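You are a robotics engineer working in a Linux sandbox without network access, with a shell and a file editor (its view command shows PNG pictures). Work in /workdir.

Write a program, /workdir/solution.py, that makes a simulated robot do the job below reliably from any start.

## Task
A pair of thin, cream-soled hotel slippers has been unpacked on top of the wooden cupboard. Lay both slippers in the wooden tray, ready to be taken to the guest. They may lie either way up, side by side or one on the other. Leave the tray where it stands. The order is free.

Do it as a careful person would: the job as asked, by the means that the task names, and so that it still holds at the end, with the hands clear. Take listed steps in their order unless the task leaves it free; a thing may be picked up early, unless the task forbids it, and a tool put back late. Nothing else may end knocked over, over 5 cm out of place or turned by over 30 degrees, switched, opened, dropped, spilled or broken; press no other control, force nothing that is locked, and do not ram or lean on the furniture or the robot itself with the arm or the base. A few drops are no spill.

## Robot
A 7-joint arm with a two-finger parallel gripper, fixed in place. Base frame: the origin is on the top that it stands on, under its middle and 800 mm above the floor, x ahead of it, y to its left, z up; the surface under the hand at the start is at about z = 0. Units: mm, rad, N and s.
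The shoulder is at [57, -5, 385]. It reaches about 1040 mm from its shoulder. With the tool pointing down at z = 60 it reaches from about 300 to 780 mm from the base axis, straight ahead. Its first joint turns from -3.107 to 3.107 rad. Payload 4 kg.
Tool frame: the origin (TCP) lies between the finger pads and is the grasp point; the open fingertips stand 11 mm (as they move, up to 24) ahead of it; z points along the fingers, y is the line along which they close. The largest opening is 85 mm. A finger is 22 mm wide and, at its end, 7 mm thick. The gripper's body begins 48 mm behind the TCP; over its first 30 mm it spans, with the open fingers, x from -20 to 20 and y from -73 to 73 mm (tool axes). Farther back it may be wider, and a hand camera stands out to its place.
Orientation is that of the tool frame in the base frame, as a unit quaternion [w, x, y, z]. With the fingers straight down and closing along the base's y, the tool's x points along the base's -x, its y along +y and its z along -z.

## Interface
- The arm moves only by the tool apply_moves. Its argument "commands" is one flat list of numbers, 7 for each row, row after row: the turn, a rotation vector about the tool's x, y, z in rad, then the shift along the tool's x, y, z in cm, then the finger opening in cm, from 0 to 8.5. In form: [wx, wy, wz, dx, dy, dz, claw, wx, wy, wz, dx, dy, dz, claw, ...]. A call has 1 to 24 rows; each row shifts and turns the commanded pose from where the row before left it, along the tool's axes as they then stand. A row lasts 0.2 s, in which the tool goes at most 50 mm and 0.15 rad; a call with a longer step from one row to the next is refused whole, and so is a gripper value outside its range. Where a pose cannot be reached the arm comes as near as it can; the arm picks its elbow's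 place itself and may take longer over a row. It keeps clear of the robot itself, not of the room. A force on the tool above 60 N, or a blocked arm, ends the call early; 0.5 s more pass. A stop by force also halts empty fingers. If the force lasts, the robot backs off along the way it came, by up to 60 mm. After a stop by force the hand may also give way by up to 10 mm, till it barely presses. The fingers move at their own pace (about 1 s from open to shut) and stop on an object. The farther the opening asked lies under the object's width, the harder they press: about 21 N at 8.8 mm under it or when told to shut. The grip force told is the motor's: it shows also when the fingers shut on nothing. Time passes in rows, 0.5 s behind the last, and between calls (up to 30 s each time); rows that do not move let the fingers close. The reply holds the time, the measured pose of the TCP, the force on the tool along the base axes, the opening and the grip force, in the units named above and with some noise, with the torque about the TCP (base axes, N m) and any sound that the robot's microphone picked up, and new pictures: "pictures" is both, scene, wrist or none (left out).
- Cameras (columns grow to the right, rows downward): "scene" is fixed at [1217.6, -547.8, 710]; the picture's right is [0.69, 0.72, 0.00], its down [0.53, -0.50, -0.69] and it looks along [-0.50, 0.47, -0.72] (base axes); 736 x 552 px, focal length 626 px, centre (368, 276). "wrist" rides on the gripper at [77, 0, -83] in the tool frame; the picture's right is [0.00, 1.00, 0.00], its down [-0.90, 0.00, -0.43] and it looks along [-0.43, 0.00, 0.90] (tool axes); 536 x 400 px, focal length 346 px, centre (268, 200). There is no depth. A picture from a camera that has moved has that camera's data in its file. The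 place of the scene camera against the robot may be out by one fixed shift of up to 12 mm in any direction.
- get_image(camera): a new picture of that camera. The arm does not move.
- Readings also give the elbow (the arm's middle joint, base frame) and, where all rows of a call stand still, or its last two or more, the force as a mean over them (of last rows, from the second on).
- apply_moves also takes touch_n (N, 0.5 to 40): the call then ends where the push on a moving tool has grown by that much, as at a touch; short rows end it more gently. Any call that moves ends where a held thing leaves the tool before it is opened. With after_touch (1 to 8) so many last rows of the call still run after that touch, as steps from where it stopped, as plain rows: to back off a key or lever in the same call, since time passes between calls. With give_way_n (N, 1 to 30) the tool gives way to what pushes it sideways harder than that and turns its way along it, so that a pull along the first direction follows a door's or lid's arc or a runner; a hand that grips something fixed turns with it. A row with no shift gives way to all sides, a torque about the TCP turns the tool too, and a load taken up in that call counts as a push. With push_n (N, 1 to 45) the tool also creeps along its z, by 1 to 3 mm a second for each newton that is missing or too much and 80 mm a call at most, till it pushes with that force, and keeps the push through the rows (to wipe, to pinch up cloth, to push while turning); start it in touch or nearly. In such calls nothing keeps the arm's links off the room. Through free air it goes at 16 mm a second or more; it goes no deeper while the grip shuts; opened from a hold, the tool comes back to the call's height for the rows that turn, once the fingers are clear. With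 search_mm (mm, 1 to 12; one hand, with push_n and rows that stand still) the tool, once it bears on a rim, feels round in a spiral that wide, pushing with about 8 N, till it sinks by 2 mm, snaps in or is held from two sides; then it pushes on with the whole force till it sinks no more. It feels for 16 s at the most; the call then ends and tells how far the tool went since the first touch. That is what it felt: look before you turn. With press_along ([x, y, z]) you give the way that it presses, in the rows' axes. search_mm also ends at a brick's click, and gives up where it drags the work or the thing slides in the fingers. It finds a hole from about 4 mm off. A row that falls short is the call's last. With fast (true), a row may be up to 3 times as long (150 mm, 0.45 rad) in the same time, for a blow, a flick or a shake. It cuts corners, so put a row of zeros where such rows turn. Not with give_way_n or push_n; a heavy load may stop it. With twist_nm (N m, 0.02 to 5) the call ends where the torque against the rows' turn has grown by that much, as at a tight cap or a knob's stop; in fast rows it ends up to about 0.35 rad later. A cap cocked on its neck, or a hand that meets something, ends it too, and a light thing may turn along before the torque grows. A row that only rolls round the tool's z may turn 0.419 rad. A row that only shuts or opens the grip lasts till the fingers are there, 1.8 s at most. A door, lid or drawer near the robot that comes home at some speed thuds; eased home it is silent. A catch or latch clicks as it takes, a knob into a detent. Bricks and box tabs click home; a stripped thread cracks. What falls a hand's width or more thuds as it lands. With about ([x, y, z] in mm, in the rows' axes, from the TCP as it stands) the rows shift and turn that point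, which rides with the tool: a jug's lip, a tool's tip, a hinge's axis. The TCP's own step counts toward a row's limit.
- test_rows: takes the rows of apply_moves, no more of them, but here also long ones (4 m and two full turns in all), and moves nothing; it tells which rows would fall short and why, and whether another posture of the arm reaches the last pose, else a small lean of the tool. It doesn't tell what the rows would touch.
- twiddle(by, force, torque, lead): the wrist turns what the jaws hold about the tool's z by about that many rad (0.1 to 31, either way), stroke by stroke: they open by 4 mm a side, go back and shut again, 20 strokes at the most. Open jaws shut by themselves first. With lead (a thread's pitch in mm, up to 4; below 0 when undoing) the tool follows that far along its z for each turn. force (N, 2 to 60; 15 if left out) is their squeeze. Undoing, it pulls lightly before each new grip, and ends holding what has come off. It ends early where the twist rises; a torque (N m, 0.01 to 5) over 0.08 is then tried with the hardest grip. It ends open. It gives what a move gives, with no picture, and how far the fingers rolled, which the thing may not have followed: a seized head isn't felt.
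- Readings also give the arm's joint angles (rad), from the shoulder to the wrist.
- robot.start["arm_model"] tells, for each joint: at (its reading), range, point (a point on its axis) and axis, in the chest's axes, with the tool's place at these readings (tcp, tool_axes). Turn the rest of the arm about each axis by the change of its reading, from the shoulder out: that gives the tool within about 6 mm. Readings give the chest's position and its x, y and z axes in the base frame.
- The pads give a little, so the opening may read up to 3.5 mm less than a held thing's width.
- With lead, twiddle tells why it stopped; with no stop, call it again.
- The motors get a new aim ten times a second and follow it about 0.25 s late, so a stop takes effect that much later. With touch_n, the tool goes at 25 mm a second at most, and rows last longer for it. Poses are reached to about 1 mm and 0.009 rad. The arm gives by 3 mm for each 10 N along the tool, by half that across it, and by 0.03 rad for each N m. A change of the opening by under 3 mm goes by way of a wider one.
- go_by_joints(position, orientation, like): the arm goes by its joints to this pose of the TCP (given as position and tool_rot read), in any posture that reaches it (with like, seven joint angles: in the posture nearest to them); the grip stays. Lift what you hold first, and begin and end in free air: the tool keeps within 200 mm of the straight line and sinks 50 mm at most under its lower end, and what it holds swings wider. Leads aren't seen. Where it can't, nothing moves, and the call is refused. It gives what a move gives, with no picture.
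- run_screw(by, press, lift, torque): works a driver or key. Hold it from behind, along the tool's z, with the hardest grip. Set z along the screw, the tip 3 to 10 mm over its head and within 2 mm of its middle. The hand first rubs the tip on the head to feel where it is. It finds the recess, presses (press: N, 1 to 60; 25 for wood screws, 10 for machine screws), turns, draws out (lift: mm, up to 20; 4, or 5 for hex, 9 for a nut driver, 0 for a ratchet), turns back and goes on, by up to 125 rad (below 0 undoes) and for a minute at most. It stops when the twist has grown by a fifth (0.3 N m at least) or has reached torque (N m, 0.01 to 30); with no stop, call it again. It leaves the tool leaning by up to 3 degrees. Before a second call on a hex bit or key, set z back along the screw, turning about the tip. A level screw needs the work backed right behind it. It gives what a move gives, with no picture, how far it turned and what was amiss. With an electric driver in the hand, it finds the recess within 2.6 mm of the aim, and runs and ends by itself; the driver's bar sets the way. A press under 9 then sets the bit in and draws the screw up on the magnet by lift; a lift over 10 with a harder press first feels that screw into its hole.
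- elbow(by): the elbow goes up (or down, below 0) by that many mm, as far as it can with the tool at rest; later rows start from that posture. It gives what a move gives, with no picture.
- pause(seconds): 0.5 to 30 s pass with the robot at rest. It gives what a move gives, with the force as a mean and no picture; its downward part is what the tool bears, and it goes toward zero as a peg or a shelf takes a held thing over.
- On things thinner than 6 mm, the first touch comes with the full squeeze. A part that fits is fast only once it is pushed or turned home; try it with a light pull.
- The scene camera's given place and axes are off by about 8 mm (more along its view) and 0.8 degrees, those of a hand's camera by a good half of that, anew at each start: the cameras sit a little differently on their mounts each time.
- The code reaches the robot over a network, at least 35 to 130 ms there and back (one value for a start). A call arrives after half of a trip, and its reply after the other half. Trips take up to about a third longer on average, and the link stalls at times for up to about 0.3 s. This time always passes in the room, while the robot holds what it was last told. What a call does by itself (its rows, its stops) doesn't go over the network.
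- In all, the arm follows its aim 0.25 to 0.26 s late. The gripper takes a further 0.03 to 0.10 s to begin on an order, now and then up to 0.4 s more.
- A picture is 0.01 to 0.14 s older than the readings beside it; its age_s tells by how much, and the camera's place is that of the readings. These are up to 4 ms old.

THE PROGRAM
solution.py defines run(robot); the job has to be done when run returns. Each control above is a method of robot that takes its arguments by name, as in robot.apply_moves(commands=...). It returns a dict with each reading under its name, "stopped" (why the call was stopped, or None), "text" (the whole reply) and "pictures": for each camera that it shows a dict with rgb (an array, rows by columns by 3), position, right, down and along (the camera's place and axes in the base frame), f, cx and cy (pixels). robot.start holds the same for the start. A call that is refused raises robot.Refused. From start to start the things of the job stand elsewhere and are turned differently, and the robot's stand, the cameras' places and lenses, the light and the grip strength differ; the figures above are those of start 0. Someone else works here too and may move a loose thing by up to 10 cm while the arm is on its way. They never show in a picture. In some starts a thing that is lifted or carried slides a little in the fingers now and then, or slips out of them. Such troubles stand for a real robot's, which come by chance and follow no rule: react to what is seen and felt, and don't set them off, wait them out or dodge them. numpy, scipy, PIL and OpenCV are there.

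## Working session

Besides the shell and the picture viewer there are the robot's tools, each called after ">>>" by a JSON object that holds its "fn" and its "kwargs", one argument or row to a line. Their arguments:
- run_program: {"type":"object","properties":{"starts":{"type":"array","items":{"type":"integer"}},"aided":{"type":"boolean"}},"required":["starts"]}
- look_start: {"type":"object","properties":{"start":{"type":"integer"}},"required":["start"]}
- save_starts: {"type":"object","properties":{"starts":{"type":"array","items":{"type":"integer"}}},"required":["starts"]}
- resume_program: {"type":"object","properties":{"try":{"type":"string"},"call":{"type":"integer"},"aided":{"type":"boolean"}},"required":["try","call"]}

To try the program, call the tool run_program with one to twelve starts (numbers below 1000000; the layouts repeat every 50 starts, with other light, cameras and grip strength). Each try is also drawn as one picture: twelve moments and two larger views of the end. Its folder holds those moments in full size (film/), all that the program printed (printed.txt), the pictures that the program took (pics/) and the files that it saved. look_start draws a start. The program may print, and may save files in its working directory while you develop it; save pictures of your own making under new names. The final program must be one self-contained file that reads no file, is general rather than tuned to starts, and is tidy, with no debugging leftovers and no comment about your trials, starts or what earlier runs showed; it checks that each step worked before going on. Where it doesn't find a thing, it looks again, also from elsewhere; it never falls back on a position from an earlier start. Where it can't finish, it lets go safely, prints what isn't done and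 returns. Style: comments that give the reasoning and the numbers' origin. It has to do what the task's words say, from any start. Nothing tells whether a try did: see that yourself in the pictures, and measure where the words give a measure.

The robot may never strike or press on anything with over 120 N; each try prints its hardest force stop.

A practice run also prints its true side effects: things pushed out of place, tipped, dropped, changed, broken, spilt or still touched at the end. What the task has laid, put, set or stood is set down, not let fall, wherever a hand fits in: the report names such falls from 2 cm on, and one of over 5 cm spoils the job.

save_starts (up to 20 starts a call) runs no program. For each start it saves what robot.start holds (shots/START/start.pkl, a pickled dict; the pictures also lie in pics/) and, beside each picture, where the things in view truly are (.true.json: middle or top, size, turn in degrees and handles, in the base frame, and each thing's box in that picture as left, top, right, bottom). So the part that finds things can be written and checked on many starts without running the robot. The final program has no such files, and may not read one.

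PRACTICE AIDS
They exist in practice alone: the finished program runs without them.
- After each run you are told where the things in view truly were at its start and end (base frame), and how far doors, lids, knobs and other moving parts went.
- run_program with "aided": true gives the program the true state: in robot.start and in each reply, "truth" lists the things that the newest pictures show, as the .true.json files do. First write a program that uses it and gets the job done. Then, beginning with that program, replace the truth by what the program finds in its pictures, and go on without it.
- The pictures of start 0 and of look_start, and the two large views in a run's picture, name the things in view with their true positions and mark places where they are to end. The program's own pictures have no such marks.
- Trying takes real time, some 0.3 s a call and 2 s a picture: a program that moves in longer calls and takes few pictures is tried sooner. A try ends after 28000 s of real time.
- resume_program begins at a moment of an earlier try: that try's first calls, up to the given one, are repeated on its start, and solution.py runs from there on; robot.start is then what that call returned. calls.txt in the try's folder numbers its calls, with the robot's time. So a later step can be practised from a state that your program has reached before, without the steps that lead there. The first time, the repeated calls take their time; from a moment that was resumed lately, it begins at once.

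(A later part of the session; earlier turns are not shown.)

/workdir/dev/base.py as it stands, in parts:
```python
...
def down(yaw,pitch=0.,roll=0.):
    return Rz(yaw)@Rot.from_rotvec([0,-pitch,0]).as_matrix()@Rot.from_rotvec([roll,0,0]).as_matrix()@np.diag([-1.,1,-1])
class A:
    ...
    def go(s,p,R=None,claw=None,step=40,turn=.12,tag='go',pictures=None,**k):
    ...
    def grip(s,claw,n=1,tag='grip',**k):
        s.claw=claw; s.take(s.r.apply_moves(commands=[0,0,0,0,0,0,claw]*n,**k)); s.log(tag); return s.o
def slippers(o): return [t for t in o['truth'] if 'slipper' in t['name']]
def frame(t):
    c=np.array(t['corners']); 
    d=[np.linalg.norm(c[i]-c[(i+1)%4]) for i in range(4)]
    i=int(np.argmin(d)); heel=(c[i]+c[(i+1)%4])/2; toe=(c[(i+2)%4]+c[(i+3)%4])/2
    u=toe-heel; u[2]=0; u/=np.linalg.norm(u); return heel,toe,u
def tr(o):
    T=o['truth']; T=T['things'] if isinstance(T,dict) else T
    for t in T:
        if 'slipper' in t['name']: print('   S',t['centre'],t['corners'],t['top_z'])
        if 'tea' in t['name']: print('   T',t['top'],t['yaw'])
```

```bash
cd /workdir; cat runs/004_start23/printed.txt | cut -c1-400 | head -70; ls runs/004_start23 runs/004_start23/*/; cat runs/004_start23/calls.txt | cut -c1-200
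```

```text
[{'name': 'grey-edged slipper', 'centre': [362.0, -28.0, 6.0], 'corners': [[478.0, -52.0, 6.0], [467.0, 27.0, 6.0], [224.0, -15.0, 5.0], [233.0, -80.0, 5.0]], 'top_z': 11.0}, {'name': 'tea tray', 'top': [688.0, 68.0, 9.0], 'size': [388.0, 248.0], 'yaw': 87.0}, {'name': 'grey-edged slipper', 'centre': [358.0, 119.0, 6.0], 'corners': [[494.0, 94.0, 5.0], [491.0, 160.0, 5.0], [245.0, 153.0, 6.0], [24
go t 1.4 p [299.1  39.2 299.2] z [0.0, 0.0, -1.0] F [0.1, 0.5, 0.3] T [0.01, 0.01, -0.02] gap 85.1 gf 0.0 elb [56.6, -10.2, 803.4] stop None
t: 1.4
position: [299.1, 39.2, 299.2]
tool_rot: [0.002, 0.0, 1.0, 0.001]
contact_force: [0.1, 0.5, 0.3]
wrist_torque: [0.01, 0.01, -0.02]
finger_gap: 85.1
grip_force: 0.0
joint angles: [-0.845, 0.026, -1.0, 2.234, 0.028, 0.89, 2.967]
elbow: [56.6, -10.2, 803.4]
joints allow a turn about the tool's z of: [5.934, -1.92]
chest position: [-0.2, 0.1, 384.9]
chest axes: [[1.0, 0.0, 0.0], [0.0, 1.0, 0.0], [0.0, 0.0, 1.0]]
go t 4.0 p [421.9 123.9  60. ] z [-0.01, -0.0, -1.0] F [-0.4, 0.2, -0.2] T [0.02, -0.02, 0.01] gap 85.1 gf 0.1 elb [381.5, 14.0, 660.2] stop None
go t 7.0 p [423.5 123.2  15.3] z [-0.0, -0.0, -1.0] F [-0.1, -0.7, 1.4] T [-0.01, 0.01, -0.03] gap 85.1 gf 0.1 elb [399.2, 47.2, 629.3] stop stopped in row 12: the force on the tool changed by as much as was asked; the commanded pose now lies on the row's line, as far along as the tool got
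t: 7.0
position: [423.5, 123.2, 15.3]
tool_rot: [-0.002, -0.028, 1.0, -0.002]
contact_force: [-0.1, -0.7, 1.4]
wrist_torque: [-0.01, 0.01, -0.03]
finger_gap: 85.1
grip_force: 0.1
joint angles: [0.148, 0.958, -0.246, 2.051, 0.93, 0.255, 1.988]
elbow: [399.2, 47.2, 629.3]
joints allow a turn about the tool's z of: [6.283, -1.396]
chest position: [-0.2, 0.1, 384.9]
chest axes: [[1.0, 0.0, 0.0], [0.0, 1.0, 0.0], [0.0, 0.0, 1.0]]
stopped in row 12: the force on the tool changed by as much as was asked; the commanded pose now lies on the row's line, as far along as the tool got
grip t 8.2 p [423.2 123.3  14.4] z [-0.0, -0.0, -1.0] F [0.4, -1.1, 8.8] T [-0.05, 0.07, -0.02] gap 85.3 gf 0.5 elb [400.2, 47.4, 628.7] stop None
t: 8.2
position: [423.2, 123.3, 14.4]
tool_rot: [-0.001, -0.028, 1.0, -0.002]
contact_force: [0.4, -1.1, 8.8]
mean force: [-0.14, -0.65, 7.54]
wrist_torque: [-0.05, 0.07, -0.02]
finger_gap: 85.3
grip_force: 0.5
joint angles: [0.155, 0.958, -0.237, 2.053, 0.934, 0.246, 1.983]
elbow: [400.2, 47.4, 628.7]
joints allow a turn about the tool's z of: [6.283, -1.396]
chest position: [-0.2, 0.1, 384.9]
chest axes: [[1.0, 0.0, 0.0001], [0.0, 1.0, 0.0], [-0.0001, 0.0, 1.0]]
grip t 10.5 p [423.5 123.1  15.5] z [-0.0, 0.0, -1.0] F [0.7, -1.6, 9.7] T [-0.03, 0.14, 0.02] gap 82.4 gf 20.4 elb [402.4, 44.4, 629.4] stop None
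t: 10.5
position: [423.5, 123.1, 15.5]
tool_rot: [-0.001, -0.029, 1.0, 0.001]
contact_force: [0.7, -1.6, 9.7]
mean force: [0.22, -0.58, 10.68]
wrist_torque: [-0.03, 0.14, 0.02]
finger_gap: 82.4
grip_force: 20.4
joint angles: [0.147, 0.956, -0.244, 2.054, 0.935, 0.244, 1.99]
elbow: [402.4, 44.4, 629.4]
joints allow a turn about the tool's z of: [6.283, -1.396]
chest position: [-0.2, 0.1, 384.9]
chest axes: [[1.0, 0.0, 0.0001], [0.0, 1.0, 0.0], [-0.0001, 0.0, 1.0]]
   S [362.0, -28.0, 6.0] [[478.0, -52.0, 6.0], [467.0, 27.0, 6.0], [224.0, -15.0, 5.0], [233.0, -80.0, 5.0]] 11.0
   T [688.0, 68.0, 9.0] 87.0
   S [358.0, 120.0, 7.0] [[495.0, 95.0, 5.0], [491.0, 161.0, 4.0], [245.0, 153.0, 12.0], [250.0, 73.0, 11.0]] 16.0
go t 11.9 p [421.5 123.8  46.7] z [-0.0, 0.0, -1.0] F [-0.3, 0.6, 0.7] T [-0.07, -0.07, -0.01] gap 15.9 gf 2.1 elb [385.1, 21.8, 650.5] stop stopped in row 4: the held thing left the tool; the commanded pose is now the measured one
   S [362.0, -28.0, 6.0] [[478.0, -52.0, 6.0], [467.0, 27.0, 6.0], [224.0, -15.0, 5.0], [233.0, -80.0, 5.0]] 11.0
   T [688.0, 68.0, 9.0] 87.0
   S [352.0, 148.0, 12.0] [[489.0, 136.0, 26.0], [480.0, 200.0, 12.0], [236.0, 172.0, 3.0], [247.0, 93.0, 13.0]] 28.0
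t: 11.9
position: [421.5, 123.8, 46.7]
tool_rot: [-0.002, -0.028, 1.0, 0.001]
contact_force: [-0.3, 0.6, 0.7]
wrist_torque: [-0.07, -0.07, -0.01]
finger_gap: 15.9
runs/004_start23:
calls.txt
film
film.png
pics
printed.txt
solution.py

runs/004_start23/film/:
00_0s.png
01_1s.png
02_1s.png
03_4s.png
04_7s.png
05_7s.png
06_11s.png
07_11s.png
08_12s.png
09_13s.png
10_13s.png
11_13s.png

runs/004_start23/pics/:
000_scene.json
000_scene.png
000_wrist.json
000_wrist.png
001_scene.json
001_scene.png
001_wrist.json
001_wrist.png
002_scene.json
002_scene.png
002_wrist.json
002_wrist.png
003_scene.json
003_scene.png
003_wrist.json
003_wrist.png
005_scene.json
005_scene.png
005_wrist.json
005_wrist.png
006_scene.json
006_scene.png
006_wrist.json
006_wrist.png
007_scene.json
007_scene.png
007_wrist.json
007_wrist.png
1 1.4 s apply_moves
2 4.0 s apply_moves
3 7.0 s apply_moves
4 8.2 s apply_moves
5 10.5 s apply_moves
6 11.9 s apply_moves
7 12.8 s apply_moves
```

View /workdir/runs/004_start23/film.png

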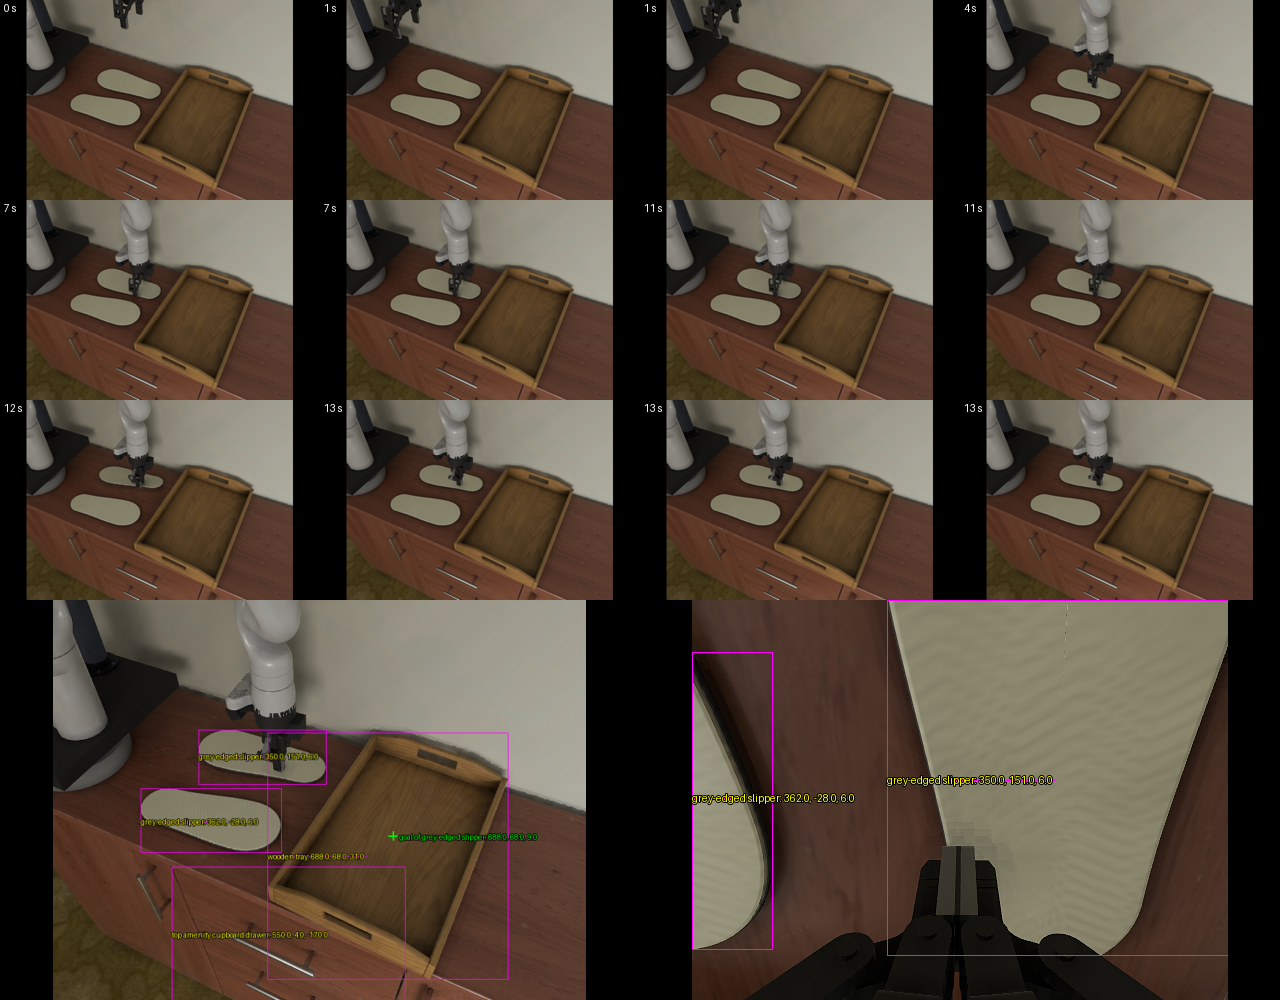

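```bash
cd /workdir; cat > dev/mont.py <<'E'
import sys,cv2,numpy as np,glob
def mont(files,out,cols=3,w=640):
    L=[]
    for f in files:
        i=cv2.imread(f); i=cv2.resize(i,(w,w*3//4),interpolation=cv2.INTER_AREA if i.shape[1]>w else cv2.INTER_CUBIC); cv2.putText(i,'/'.join(f.split('/')[-3::2]),(4,16),0,.5,(0,255,255),1); L.append(i)
    while len(L)%cols: L.append(L[0]*0)
    cv2.imwrite(out,np.vstack([np.hstack(L[r:r+cols]) for r in range(0,len(L),cols)]))
if __name__=='__main__':
    mont(sys.argv[3:],'/workdir/m0.png',int(sys.argv[1]),int(sys.argv[2]))
E
python3 dev/mont.py 3 600 runs/004_start23/pics/00[12356]_wrist.png runs/004_start23/pics/005_scene.png
```

```text
(no output)
```

View /workdir/m0.png

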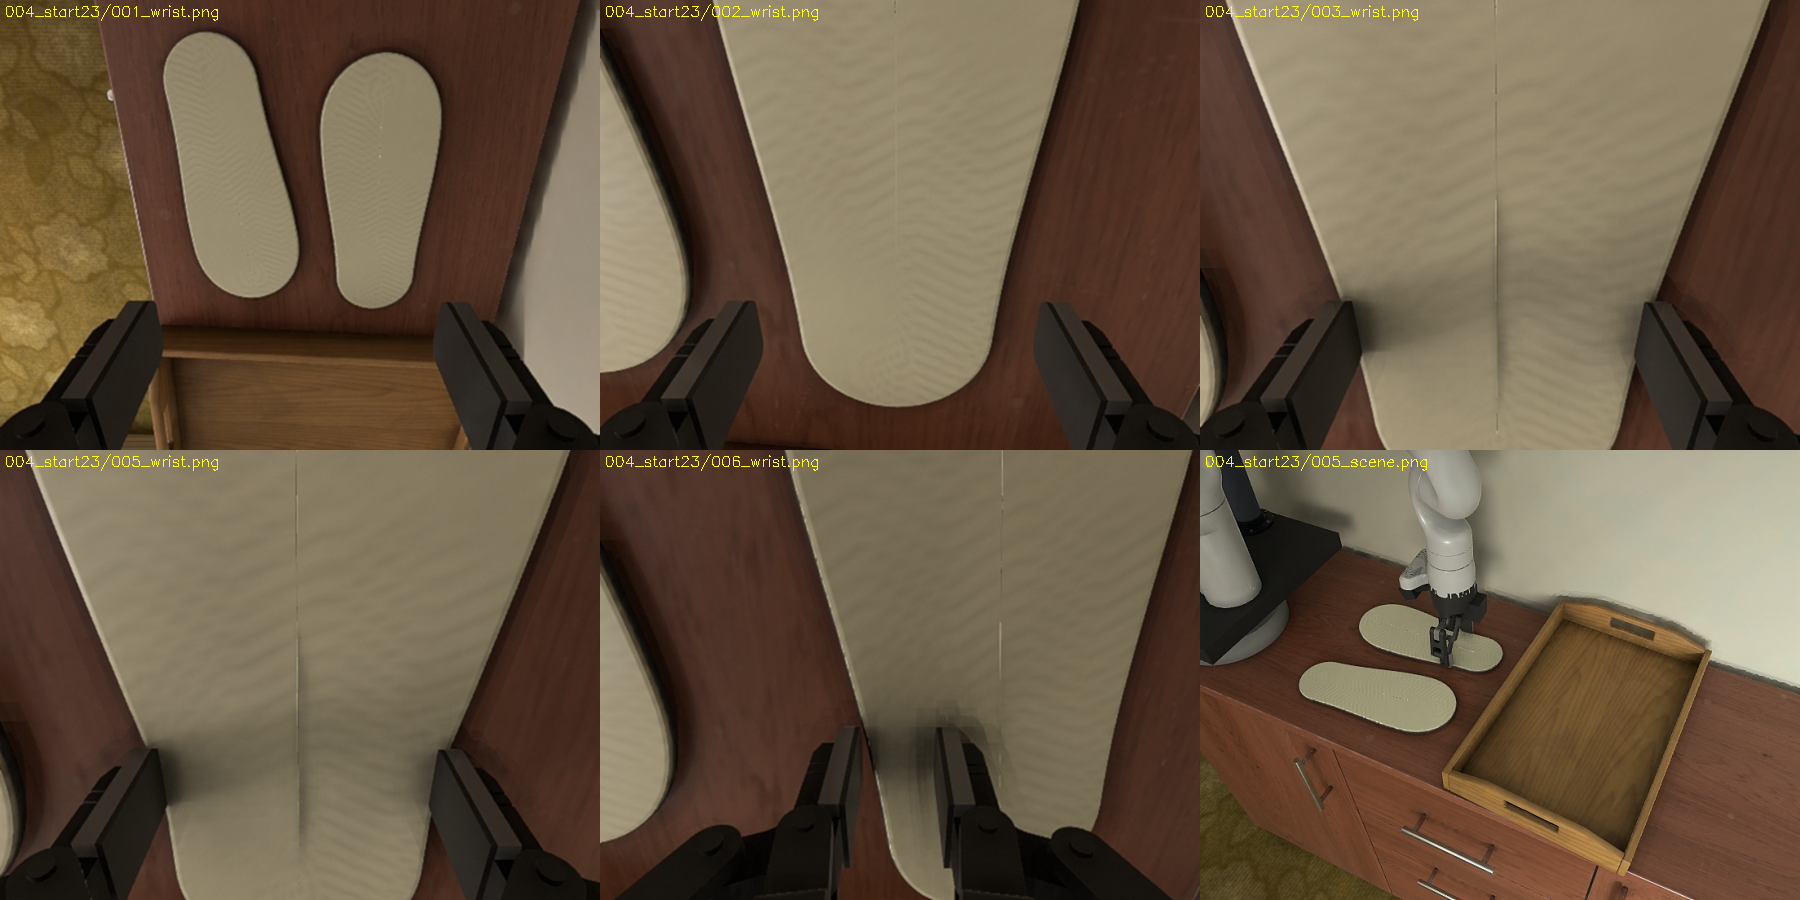

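```bash
cd /workdir; cat > dev/e2.py <<'E'
def run(robot):
    a=A(robot)
    o=a.go([350,60,300],down(0),pictures='wrist')
    for off,zz in ((25,11.5),(15,11.5),(5,11.5),(35,11.5)):
        t=max(slippers(a.o),key=lambda t:t['centre'][1])
        heel,toe,u=frame(t)
        g=heel+u*off
        yaw=np.arctan2(-u[1],-u[0])
        print('=== off',off,g)
        a.go([g[0],g[1],40],down(yaw),claw=8.5)
        a.go([g[0],g[1],30],down(yaw),claw=8.5)
        a.go([g[0],g[1],5],touch_n=10,step=5)
        a.grip(0,1,pictures='wrist'); tr(a.o)
        z0=a.p[2]
        a.go(a.p+[0,0,30],step=10,pictures='wrist'); tr(a.o)
        a.go(a.p+[0,0,120],step=20,pictures='both'); tr(a.o)
        a.go([g[0],g[1],z0+3],step=10,touch_n=5)
        a.grip(8.5)
        a.go(a.p+[0,0,100],step=20,pictures='wrist'); tr(a.o)
E
cat dev/base.py dev/e2.py > solution.py
```

```text
(no output)
```

>>> {"fn": "run_program", "kwargs": {
  "starts": [23],
  "aided": true
}}

```text
start 23: the program ran to its end; ended at 72 s after 37 calls; force stops 0; side effects: none; picture: runs/005_start23/film.png
truly, at the start (base frame, mm): grey-edged slipper middle [362.0, -28.0, 6.0]; tea tray top [688.0, 68.0, 9.0], turned 87.0 degrees; grey-edged slipper middle [358.0, 119.0, 6.0]; wooden tray middle [688.0, 68.0, 31.0], turned 87.0 degrees
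truly, at the end (base frame, mm): grey-edged slipper middle [362.0, -28.0, 6.0]; tea tray top [688.0, 68.0, 9.0], turned 87.0 degrees; grey-edged slipper middle [361.0, 94.0, 6.0]; wooden tray middle [688.0, 68.0, 31.0], turned 87.0 degrees; top amenity cupboard drawer middle [550.0, 4.0, -170.0], slid to 0.0 (shut 0.0, open 308.0)
truly, parts that move: top amenity cupboard drawer slides from 0 (shut) to 308 (open) mm: 0 at the start, 0 to 0 on the way, 0 at the end; middle amenity cupboard drawer slides from 0 (shut) to 308 (open) mm: 0 at the start, 0 to 0 on the way, 0 at the end
1, 0.0] T [-0.02, 0.02, 0.0] gap 85.3 gf 0.0 elb [405.5, -23.6, 625.0] stop None
go t 58.7 p [459.7  98.   14.1] z [-0.0, 0.0, -1.0] F [-1.1, -1.2, 2.8] T [0.05, 0.02, -0.01] gap 85.3 gf 0.8 elb [413.2, -14.9, 612.2] stop stopped in row 6: the force on the tool changed by as much as was asked; the commanded pose now lies on the row's line, as far along as the tool got
grip t 59.7 p [459.8  98.2  15.8] z [-0.0, 0.0, -1.0] F [0.0, -0.3, 5.9] T [0.06, 0.0, 0.0] gap 80.8 gf 20.2 elb [410.3, -16.5, 614.7] stop None
   S [362.0, -28.0, 6.0] [[478.0, -52.0, 6.0], [467.0, 27.0, 6.0], [224.0, -15.0, 5.0], [233.0, -80.0, 5.0]] 11.0
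   T [688.0, 68.0, 9.0] 87.0
   S [360.0, 101.0, 6.0] [[495.0, 130.0, 4.0], [250.0, 144.0, 10.0], [247.0, 65.0, 10.0], [493.0, 65.0, 4.0]] 15.0
go t 61.0 p [460.   98.4  39.2] z [0.0, -0.0, -1.0] F [0.0, 0.2, 1.1] T [-0.01, -0.01, -0.03] gap 24.9 gf 1.6 elb [400.8, -24.8, 630.0] stop stopped in row 3: the held thing left the tool; the commanded pose is now the measured one
   S [362.0, -28.0, 6.0] [[478.0, -52.0, 6.0], [467.0, 27.0, 6.0], [224.0, -15.0, 5.0], [233.0, -80.0, 5.0]] 11.0
   T [688.0, 68.0, 9.0] 87.0
   S [358.0, 92.0, 6.0] [[496.0, 109.0, 5.0], [252.0, 145.0, 6.0], [243.0, 66.0, 7.0], [488.0, 43.0, 5.0]] 11.0
go t 62.8 p [460.8  97.3 160.2] z [-0.0, -0.0, -1.0] F [-0.2, 0.0, 0.0] T [0.01, -0.01, -0.01] gap 0.0 gf 18.1 elb [329.9, -71.6, 698.3] stop None
   S [362.0, -28.0, 6.0] [[478.0, -52.0, 6.0], [467.0, 27.0, 6.0], [224.0, -15.0, 5.0], [233.0, -80.0, 5.0]] 11.0
   T [688.0, 68.0, 9.0] 87.0
   S [358.0, 92.0, 6.0] [[496.0, 109.0, 5.0], [252.0, 145.0, 6.0], [243.0, 66.0, 6.0], [488.0, 43.0, 5.0]] 11.0
go t 69.0 p [458.4  98.6  29.9] z [-0.0, -0.0, -1.0] F [0.6, -0.8, 2.5] T [0.0, -0.04, 0.04] gap 0.0 gf 17.7 elb [405.9, -24.8, 620.0] stop stopped in row 15: the force on the tool changed by as much as was asked; the commanded pose now lies on the row's line, as far along as the tool got
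grip t 70.8 p [458.9  98.8  29.4] z [-0.0, -0.0, -1.0] F [0.7, 0.3, 0.9] T [0.02, 0.0, 0.01] gap 84.7 gf 0.0 elb [406.0, -24.4, 624.6] stop None
go t 72.3 p [459.4  98.7 130.1] z [-0.0, -0.01, -1.0] F [0.8, -0.5, -1.1] T [0.01, 0.03, 0.02] gap 84.7 gf 0.0 elb [349.3, -65.4, 684.4] stop None
   S [362.0, -28.0, 6.0] [[478.0, -52.0, 6.0], [467.0, 27.0, 6.0], [224.0, -15.0, 5.0], [233.0, -80.0, 5.0]] 11.0
   T [688.0, 68.0, 9.0] 87.0
   S [361.0, 94.0, 6.0] [[495.0, 61.0, 5.0], [495.0, 127.0, 5.0], [249.0, 134.0, 6.0], [249.0, 54.0, 6.0]] 11.0
```

```bash
cd /workdir; d=$(ls -d runs/*|tail -1); echo $d; grep -v '^   T' $d/printed.txt | grep -v 'S .362.0, -28' | cut -c1-190; python3 dev/mont.py 4 480 $(ls $d/pics/*.png | tail -n +4 | head -16)
```

```text
runs/005_start23
go t 1.2 p [349.8  59.5 300.4] z [0.0, 0.0, -1.0] F [0.5, -0.2, 0.5] T [0.01, 0.01, 0.02] gap 85.1 gf 0.0 elb [125.6, -60.7, 796.0] stop None
=== off 25 [467.5 125.6   5. ]
go t 3.4 p [466.4 125.1  39.4] z [-0.0, -0.0, -1.0] F [-0.2, 0.3, 0.6] T [0.01, -0.01, 0.0] gap 85.1 gf 0.0 elb [402.2, -3.4, 629.1] stop None
go t 4.1 p [468.1 125.5  30.3] z [-0.0, -0.0, -1.0] F [0.3, -0.1, -0.3] T [0.02, 0.02, -0.01] gap 85.1 gf 0.1 elb [405.4, -2.0, 621.0] stop None
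go t 6.0 p [467.8 125.7  13.3] z [-0.0, -0.0, -1.0] F [-1.0, -1.1, 3.2] T [-0.07, 0.04, -0.01] gap 85.3 gf 0.2 elb [413.3, 6.4, 610.6] stop stopped in row 6: the force on the tool changed by
grip t 7.0 p [468.1 125.5  15.2] z [-0.0, -0.01, -1.0] F [-1.8, -0.9, 6.1] T [-0.15, -0.03, -0.06] gap 80.1 gf 19.9 elb [415.3, 8.2, 610.4] stop None
   S [358.0, 119.0, 6.0] [[494.0, 94.0, 4.0], [491.0, 159.0, 4.0], [245.0, 153.0, 10.0], [249.0, 73.0, 10.0]] 15.0
go t 8.9 p [468.2 125.4  43.8] z [-0.0, -0.0, -1.0] F [-0.7, 0.2, 0.0] T [0.01, -0.04, 0.0] gap 77.9 gf 19.7 elb [399.8, -4.6, 630.4] stop None
   S [359.0, 118.0, 26.0] [[495.0, 94.0, 31.0], [491.0, 158.0, 33.0], [245.0, 151.0, 22.0], [250.0, 72.0, 22.0]] 35.0
go t 10.8 p [468.8 125.5 163.1] z [-0.0, -0.0, -1.0] F [0.1, 0.5, -0.1] T [0.01, 0.0, -0.01] gap 77.9 gf 19.3 elb [332.1, -46.7, 697.1] stop None
   S [359.0, 118.0, 145.0] [[495.0, 94.0, 150.0], [492.0, 158.0, 152.0], [246.0, 151.0, 142.0], [250.0, 72.0, 141.0]] 154.0
go t 17.3 p [466.3 126.4  18. ] z [-0.0, -0.01, -1.0] F [0.5, -1.2, 3.3] T [-0.04, 0.04, 0.02] gap 78.5 gf 20.8 elb [413.7, 3.0, 612.3] stop None
grip t 18.2 p [466.  126.4  16.8] z [0.01, -0.0, -1.0] F [-0.6, -0.4, 0.1] T [-0.02, -0.01, 0.02] gap 85.4 gf 0.2 elb [413.1, 8.4, 614.2] stop None
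go t 19.8 p [467.  126.8 117.1] z [0.01, -0.0, -1.0] F [-0.4, -0.5, 0.0] T [0.01, 0.01, 0.0] gap 85.4 gf 0.0 elb [359.4, -34.4, 674.5] stop None
   S [356.0, 119.0, 6.0] [[493.0, 94.0, 5.0], [489.0, 160.0, 5.0], [243.0, 152.0, 6.0], [248.0, 73.0, 6.0]] 11.0
=== off 15 [476.  126.1   5. ]
go t 20.8 p [475.9 125.8  41.1] z [-0.01, 0.0, -1.0] F [-0.4, -1.2, 0.4] T [-0.03, 0.03, -0.03] gap 85.4 gf 0.2 elb [406.5, -12.8, 621.9] stop None
go t 21.5 p [475.5 125.9  29.6] z [-0.0, -0.01, -1.0] F [-0.4, -0.9, -0.2] T [0.01, -0.01, 0.0] gap 85.4 gf 0.0 elb [410.4, -4.5, 612.2] stop None
go t 23.3 p [476.5 126.7  12.9] z [-0.0, -0.01, -1.0] F [-0.7, 0.0, 4.0] T [-0.07, 0.06, -0.04] gap 85.5 gf 0.7 elb [415.8, -0.7, 605.2] stop stopped in row 5: the force on the tool changed 
grip t 24.4 p [477.  127.1  15. ] z [-0.0, -0.01, -1.0] F [-0.8, -2.3, 6.5] T [-0.11, 0.05, 0.0] gap 80.0 gf 20.0 elb [417.4, 0.1, 604.0] stop None
   S [357.0, 119.0, 6.0] [[493.0, 95.0, 4.0], [489.0, 160.0, 4.0], [243.0, 151.0, 11.0], [249.0, 72.0, 10.0]] 15.0
go t 25.6 p [476.1 126.1  41.9] z [0.0, 0.0, -1.0] F [0.1, 1.1, -0.4] T [-0.01, -0.01, 0.0] gap 78.9 gf 17.7 elb [404.2, -14.7, 622.7] stop None
   S [357.0, 118.0, 16.0] [[493.0, 94.0, 31.0], [489.0, 159.0, 33.0], [244.0, 150.0, 3.0], [249.0, 71.0, 4.0]] 36.0
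go t 27.4 p [476.2 126.4 162.8] z [0.0, 0.0, -1.0] F [0.3, -0.2, -0.1] T [-0.01, -0.02, 0.01] gap 77.4 gf 18.7 elb [341.7, -49.2, 695.1] stop None
   S [360.0, 117.0, 122.0] [[493.0, 94.0, 153.0], [488.0, 158.0, 155.0], [249.0, 150.0, 98.0], [255.0, 70.0, 94.0]] 160.0
go t 34.0 p [476.8 129.3  24.3] z [0.0, -0.0, -1.0] F [-2.9, 0.3, 12.9] T [-0.21, -0.03, -0.06] gap 60.6 gf 14.1 elb [414.6, -3.9, 610.2] stop stopped in row 15: the force on the tool change
grip t 36.0 p [476.8 129.5  24.7] z [0.01, -0.01, -1.0] F [1.0, 0.2, 0.4] T [0.0, -0.02, -0.03] gap 84.8 gf 0.0 elb [413.3, -0.2, 610.0] stop None
go t 37.5 p [477.2 127.2 120.1] z [0.0, -0.0, -1.0] F [-0.3, -0.2, 0.4] T [0.04, 0.02, -0.02] gap 84.8 gf 0.1 elb [368.6, -40.9, 670.0] stop None
   S [360.0, 100.0, 6.0] [[495.0, 65.0, 5.0], [495.0, 131.0, 5.0], [250.0, 141.0, 6.0], [249.0, 61.0, 7.0]] 11.0
=== off 5 [490.   98.1   5. ]
go t 38.7 p [489.7  99.7  40.3] z [-0.01, 0.0, -1.0] F [0.5, 0.3, 0.2] T [0.02, -0.01, 0.04] gap 84.8 gf 0.0 elb [406.8, -40.5, 620.5] stop None
go t 39.6 p [488.8  97.2  29.5] z [0.0, -0.0, -1.0] F [0.5, -0.2, 0.9] T [0.01, 0.01, 0.01] gap 84.8 gf 0.0 elb [408.0, -35.2, 612.5] stop None
go t 41.5 p [490.3  95.9  10.9] z [0.0, -0.0, -1.0] F [-0.2, 0.4, 1.6] T [-0.01, 0.0, -0.02] gap 85.3 gf 0.3 elb [420.8, -28.3, 600.2] stop stopped in row 5: the force on the tool changed by
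grip t 42.6 p [491.   95.9  14.4] z [0.0, -0.0, -1.0] F [-1.8, -1.1, 9.2] T [-0.02, 0.13, 0.12] gap 75.9 gf 20.9 elb [420.3, -30.5, 601.2] stop None
   S [361.0, 99.0, 6.0] [[497.0, 127.0, 4.0], [251.0, 142.0, 4.0], [249.0, 62.0, 4.0], [495.0, 64.0, 4.0]] 11.0
go t 44.3 p [490.1  95.7  40.5] z [0.01, -0.0, -1.0] F [-0.9, -0.7, -1.3] T [0.0, -0.03, -0.01] gap 73.2 gf 19.2 elb [404.6, -42.9, 620.8] stop None
   S [361.0, 99.0, 19.0] [[494.0, 64.0, 30.0], [496.0, 127.0, 31.0], [252.0, 141.0, 4.0], [250.0, 62.0, 4.0]] 37.0
go t 46.1 p [489.7  96.5 160.7] z [0.01, -0.0, -1.0] F [0.3, 0.4, -0.7] T [-0.02, -0.05, -0.04] gap 72.9 gf 18.1 elb [342.3, -75.2, 686.1] stop None
   S [381.0, 100.0, 82.0] [[492.0, 127.0, 159.0], [295.0, 143.0, 16.0], [293.0, 65.0, 14.0], [491.0, 65.0, 158.0]] 168.0
go t 52.4 p [489.9  97.3  15.7] z [0.0, -0.0, -1.0] F [0.1, -0.1, 0.1] T [0.02, 0.06, -0.02] gap 73.4 gf 18.5 elb [420.0, -32.7, 601.7] stop None
grip t 53.4 p [489.7  97.4  15.5] z [0.0, -0.0, -1.0] F [-0.2, -0.7, -0.1] T [0.0, -0.03, 0.01] gap 85.3 gf 0.2 elb [417.9, -33.0, 600.8] stop None
go t 54.9 p [490.6  96.5 116.6] z [0.01, -0.0, -1.0] F [0.0, 0.3, -0.1] T [-0.01, -0.01, 0.03] gap 85.3 gf 0.0 elb [366.0, -70.4, 664.8] stop None
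   S [360.0, 101.0, 6.0] [[495.0, 130.0, 4.0], [250.0, 145.0, 6.0], [247.0, 65.0, 6.0], [493.0, 64.0, 5.0]] 11.0
=== off 35 [459.   98.1   4.5]
go t 56.1 p [458.5  99.3  39. ] z [-0.0, 0.0, -1.0] F [-0.8, -0.1, -0.1] T [0.01, -0.02, 0.0] gap 85.3 gf 0.0 elb [400.4, -26.3, 630.0] stop None
go t 56.8 p [459.4  97.4  30. ] z [-0.0, 0.0, -1.0] F [-0.2, 0.1, 0.0] T [-0.02, 0.02, 0.0] gap 85.3 gf 0.0 elb [405.5, -23.6, 625.0] stop None
go t 58.7 p [459.7  98.   14.1] z [-0.0, 0.0, -1.0] F [-1.1, -1.2, 2.8] T [0.05, 0.02, -0.01] gap 85.3 gf 0.8 elb [413.2, -14.9, 612.2] stop stopped in row 6: the force on the tool changed b
grip t 59.7 p [459.8  98.2  15.8] z [-0.0, 0.0, -1.0] F [0.0, -0.3, 5.9] T [0.06, 0.0, 0.0] gap 80.8 gf 20.2 elb [410.3, -16.5, 614.7] stop None
   S [360.0, 101.0, 6.0] [[495.0, 130.0, 4.0], [250.0, 144.0, 10.0], [247.0, 65.0, 10.0], [493.0, 65.0, 4.0]] 15.0
go t 61.0 p [460.   98.4  39.2] z [0.0, -0.0, -1.0] F [0.0, 0.2, 1.1] T [-0.01, -0.01, -0.03] gap 24.9 gf 1.6 elb [400.8, -24.8, 630.0] stop stopped in row 3: the held thing left the tool; t
   S [358.0, 92.0, 6.0] [[496.0, 109.0, 5.0], [252.0, 145.0, 6.0], [243.0, 66.0, 7.0], [488.0, 43.0, 5.0]] 11.0
go t 62.8 p [460.8  97.3 160.2] z [-0.0, -0.0, -1.0] F [-0.2, 0.0, 0.0] T [0.01, -0.01, -0.01] gap 0.0 gf 18.1 elb [329.9, -71.6, 698.3] stop None
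   S [358.0, 92.0, 6.0] [[496.0, 109.0, 5.0], [252.0, 145.0, 6.0], [243.0, 66.0, 6.0], [488.0, 43.0, 5.0]] 11.0
go t 69.0 p [458.4  98.6  29.9] z [-0.0, -0.0, -1.0] F [0.6, -0.8, 2.5] T [0.0, -0.04, 0.04] gap 0.0 gf 17.7 elb [405.9, -24.8, 620.0] stop stopped in row 15: the force on the tool changed b
grip t 70.8 p [458.9  98.8  29.4] z [-0.0, -0.0, -1.0] F [0.7, 0.3, 0.9] T [0.02, 0.0, 0.01] gap 84.7 gf 0.0 elb [406.0, -24.4, 624.6] stop None
go t 72.3 p [459.4  98.7 130.1] z [-0.0, -0.01, -1.0] F [0.8, -0.5, -1.1] T [0.01, 0.03, 0.02] gap 84.7 gf 0.0 elb [349.3, -65.4, 684.4] stop None
   S [361.0, 94.0, 6.0] [[495.0, 61.0, 5.0], [495.0, 127.0, 5.0], [249.0, 134.0, 6.0], [249.0, 54.0, 6.0]] 11.0
```

View /workdir/m0.png

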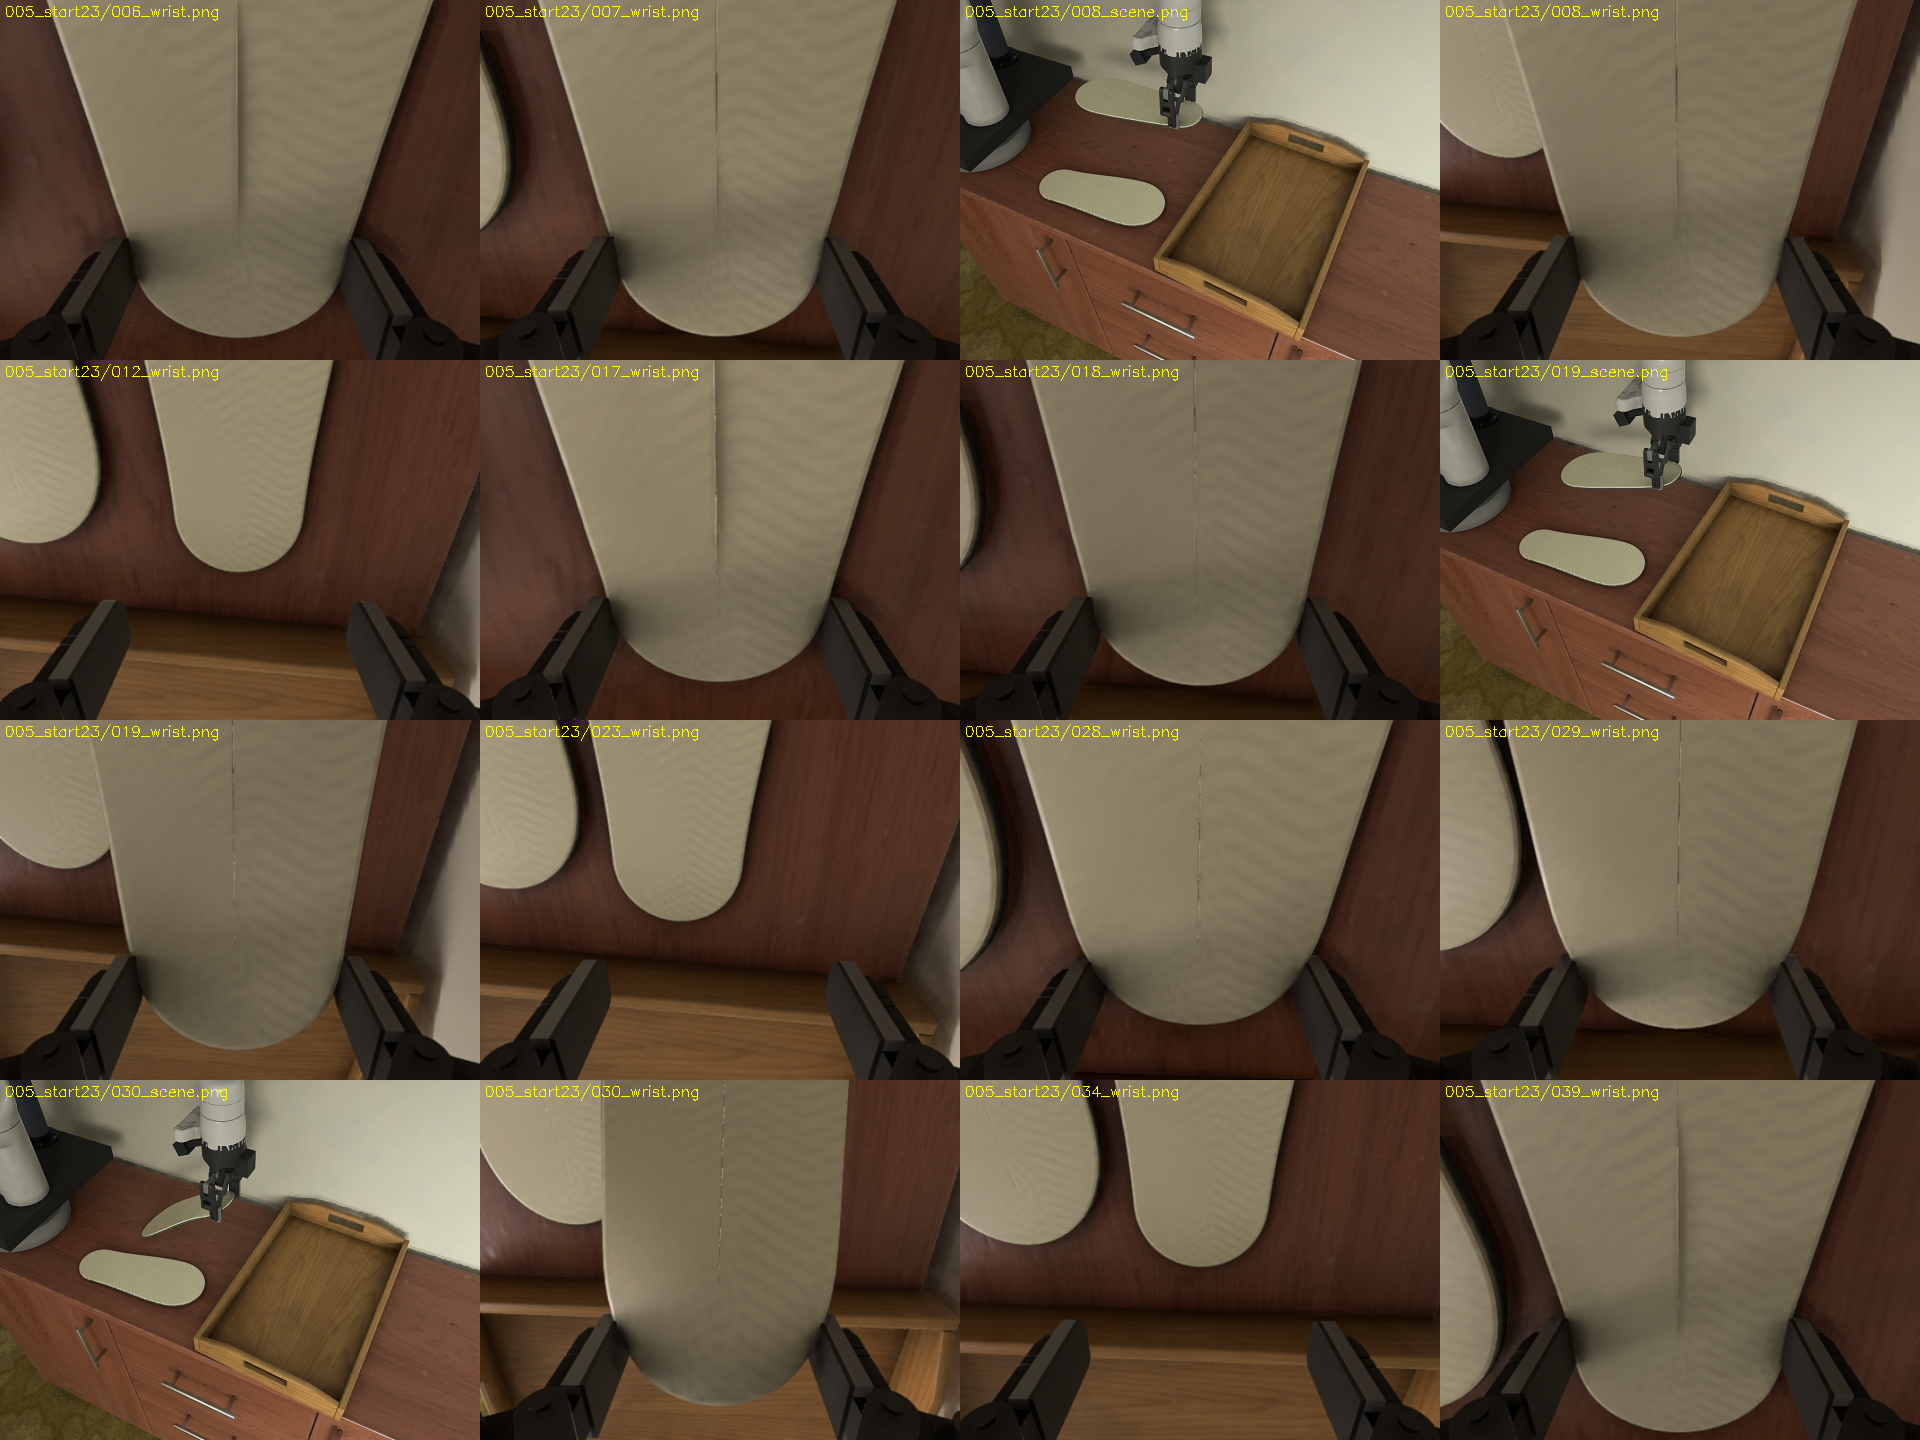

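```bash
cd /workdir; cat > dev/e3.py <<'E'
def st(o):
    s=''
    for t in o['truth']:
        if 'slipper' in t['name']:
            h,to,u=frame(t); s+=' S heel%s toe%s'%(h.round(),to.round())
        if 'tea' in t['name']: s+=' T%s %s'%(t['top'],t['yaw'])
    print('   ',s)
def run(robot):
    a=A(robot)
    o=a.go([380,40,250],down(0),pictures='both'); st(o)
    t=max(slippers(a.o),key=lambda t:t['centre'][1])
    heel,toe,u=frame(t)
    g=heel+u*110
    yaw=np.arctan2(-u[1],-u[0])
    a.go([380,40,250],down(yaw+1.57),claw=5)
    a.go([380,40,250],down(yaw+3.14),claw=5)
    R=down(yaw+np.pi,0.3)
    a.go([g[0],g[1],50],R,claw=5)
    a.go([g[0],g[1],5],touch_n=4,step=5,pictures='both'); st(a.o)
    a.go(a.p+[0,0,-1.5])
    for k in range(4):
        a.go(a.p+u*25,step=5,pictures='scene'); st(a.o)
    a.go(a.p+[0,0,100],pictures='both'); st(a.o)
E
cat dev/base.py dev/e3.py > solution.py
```

```text
(no output)
```

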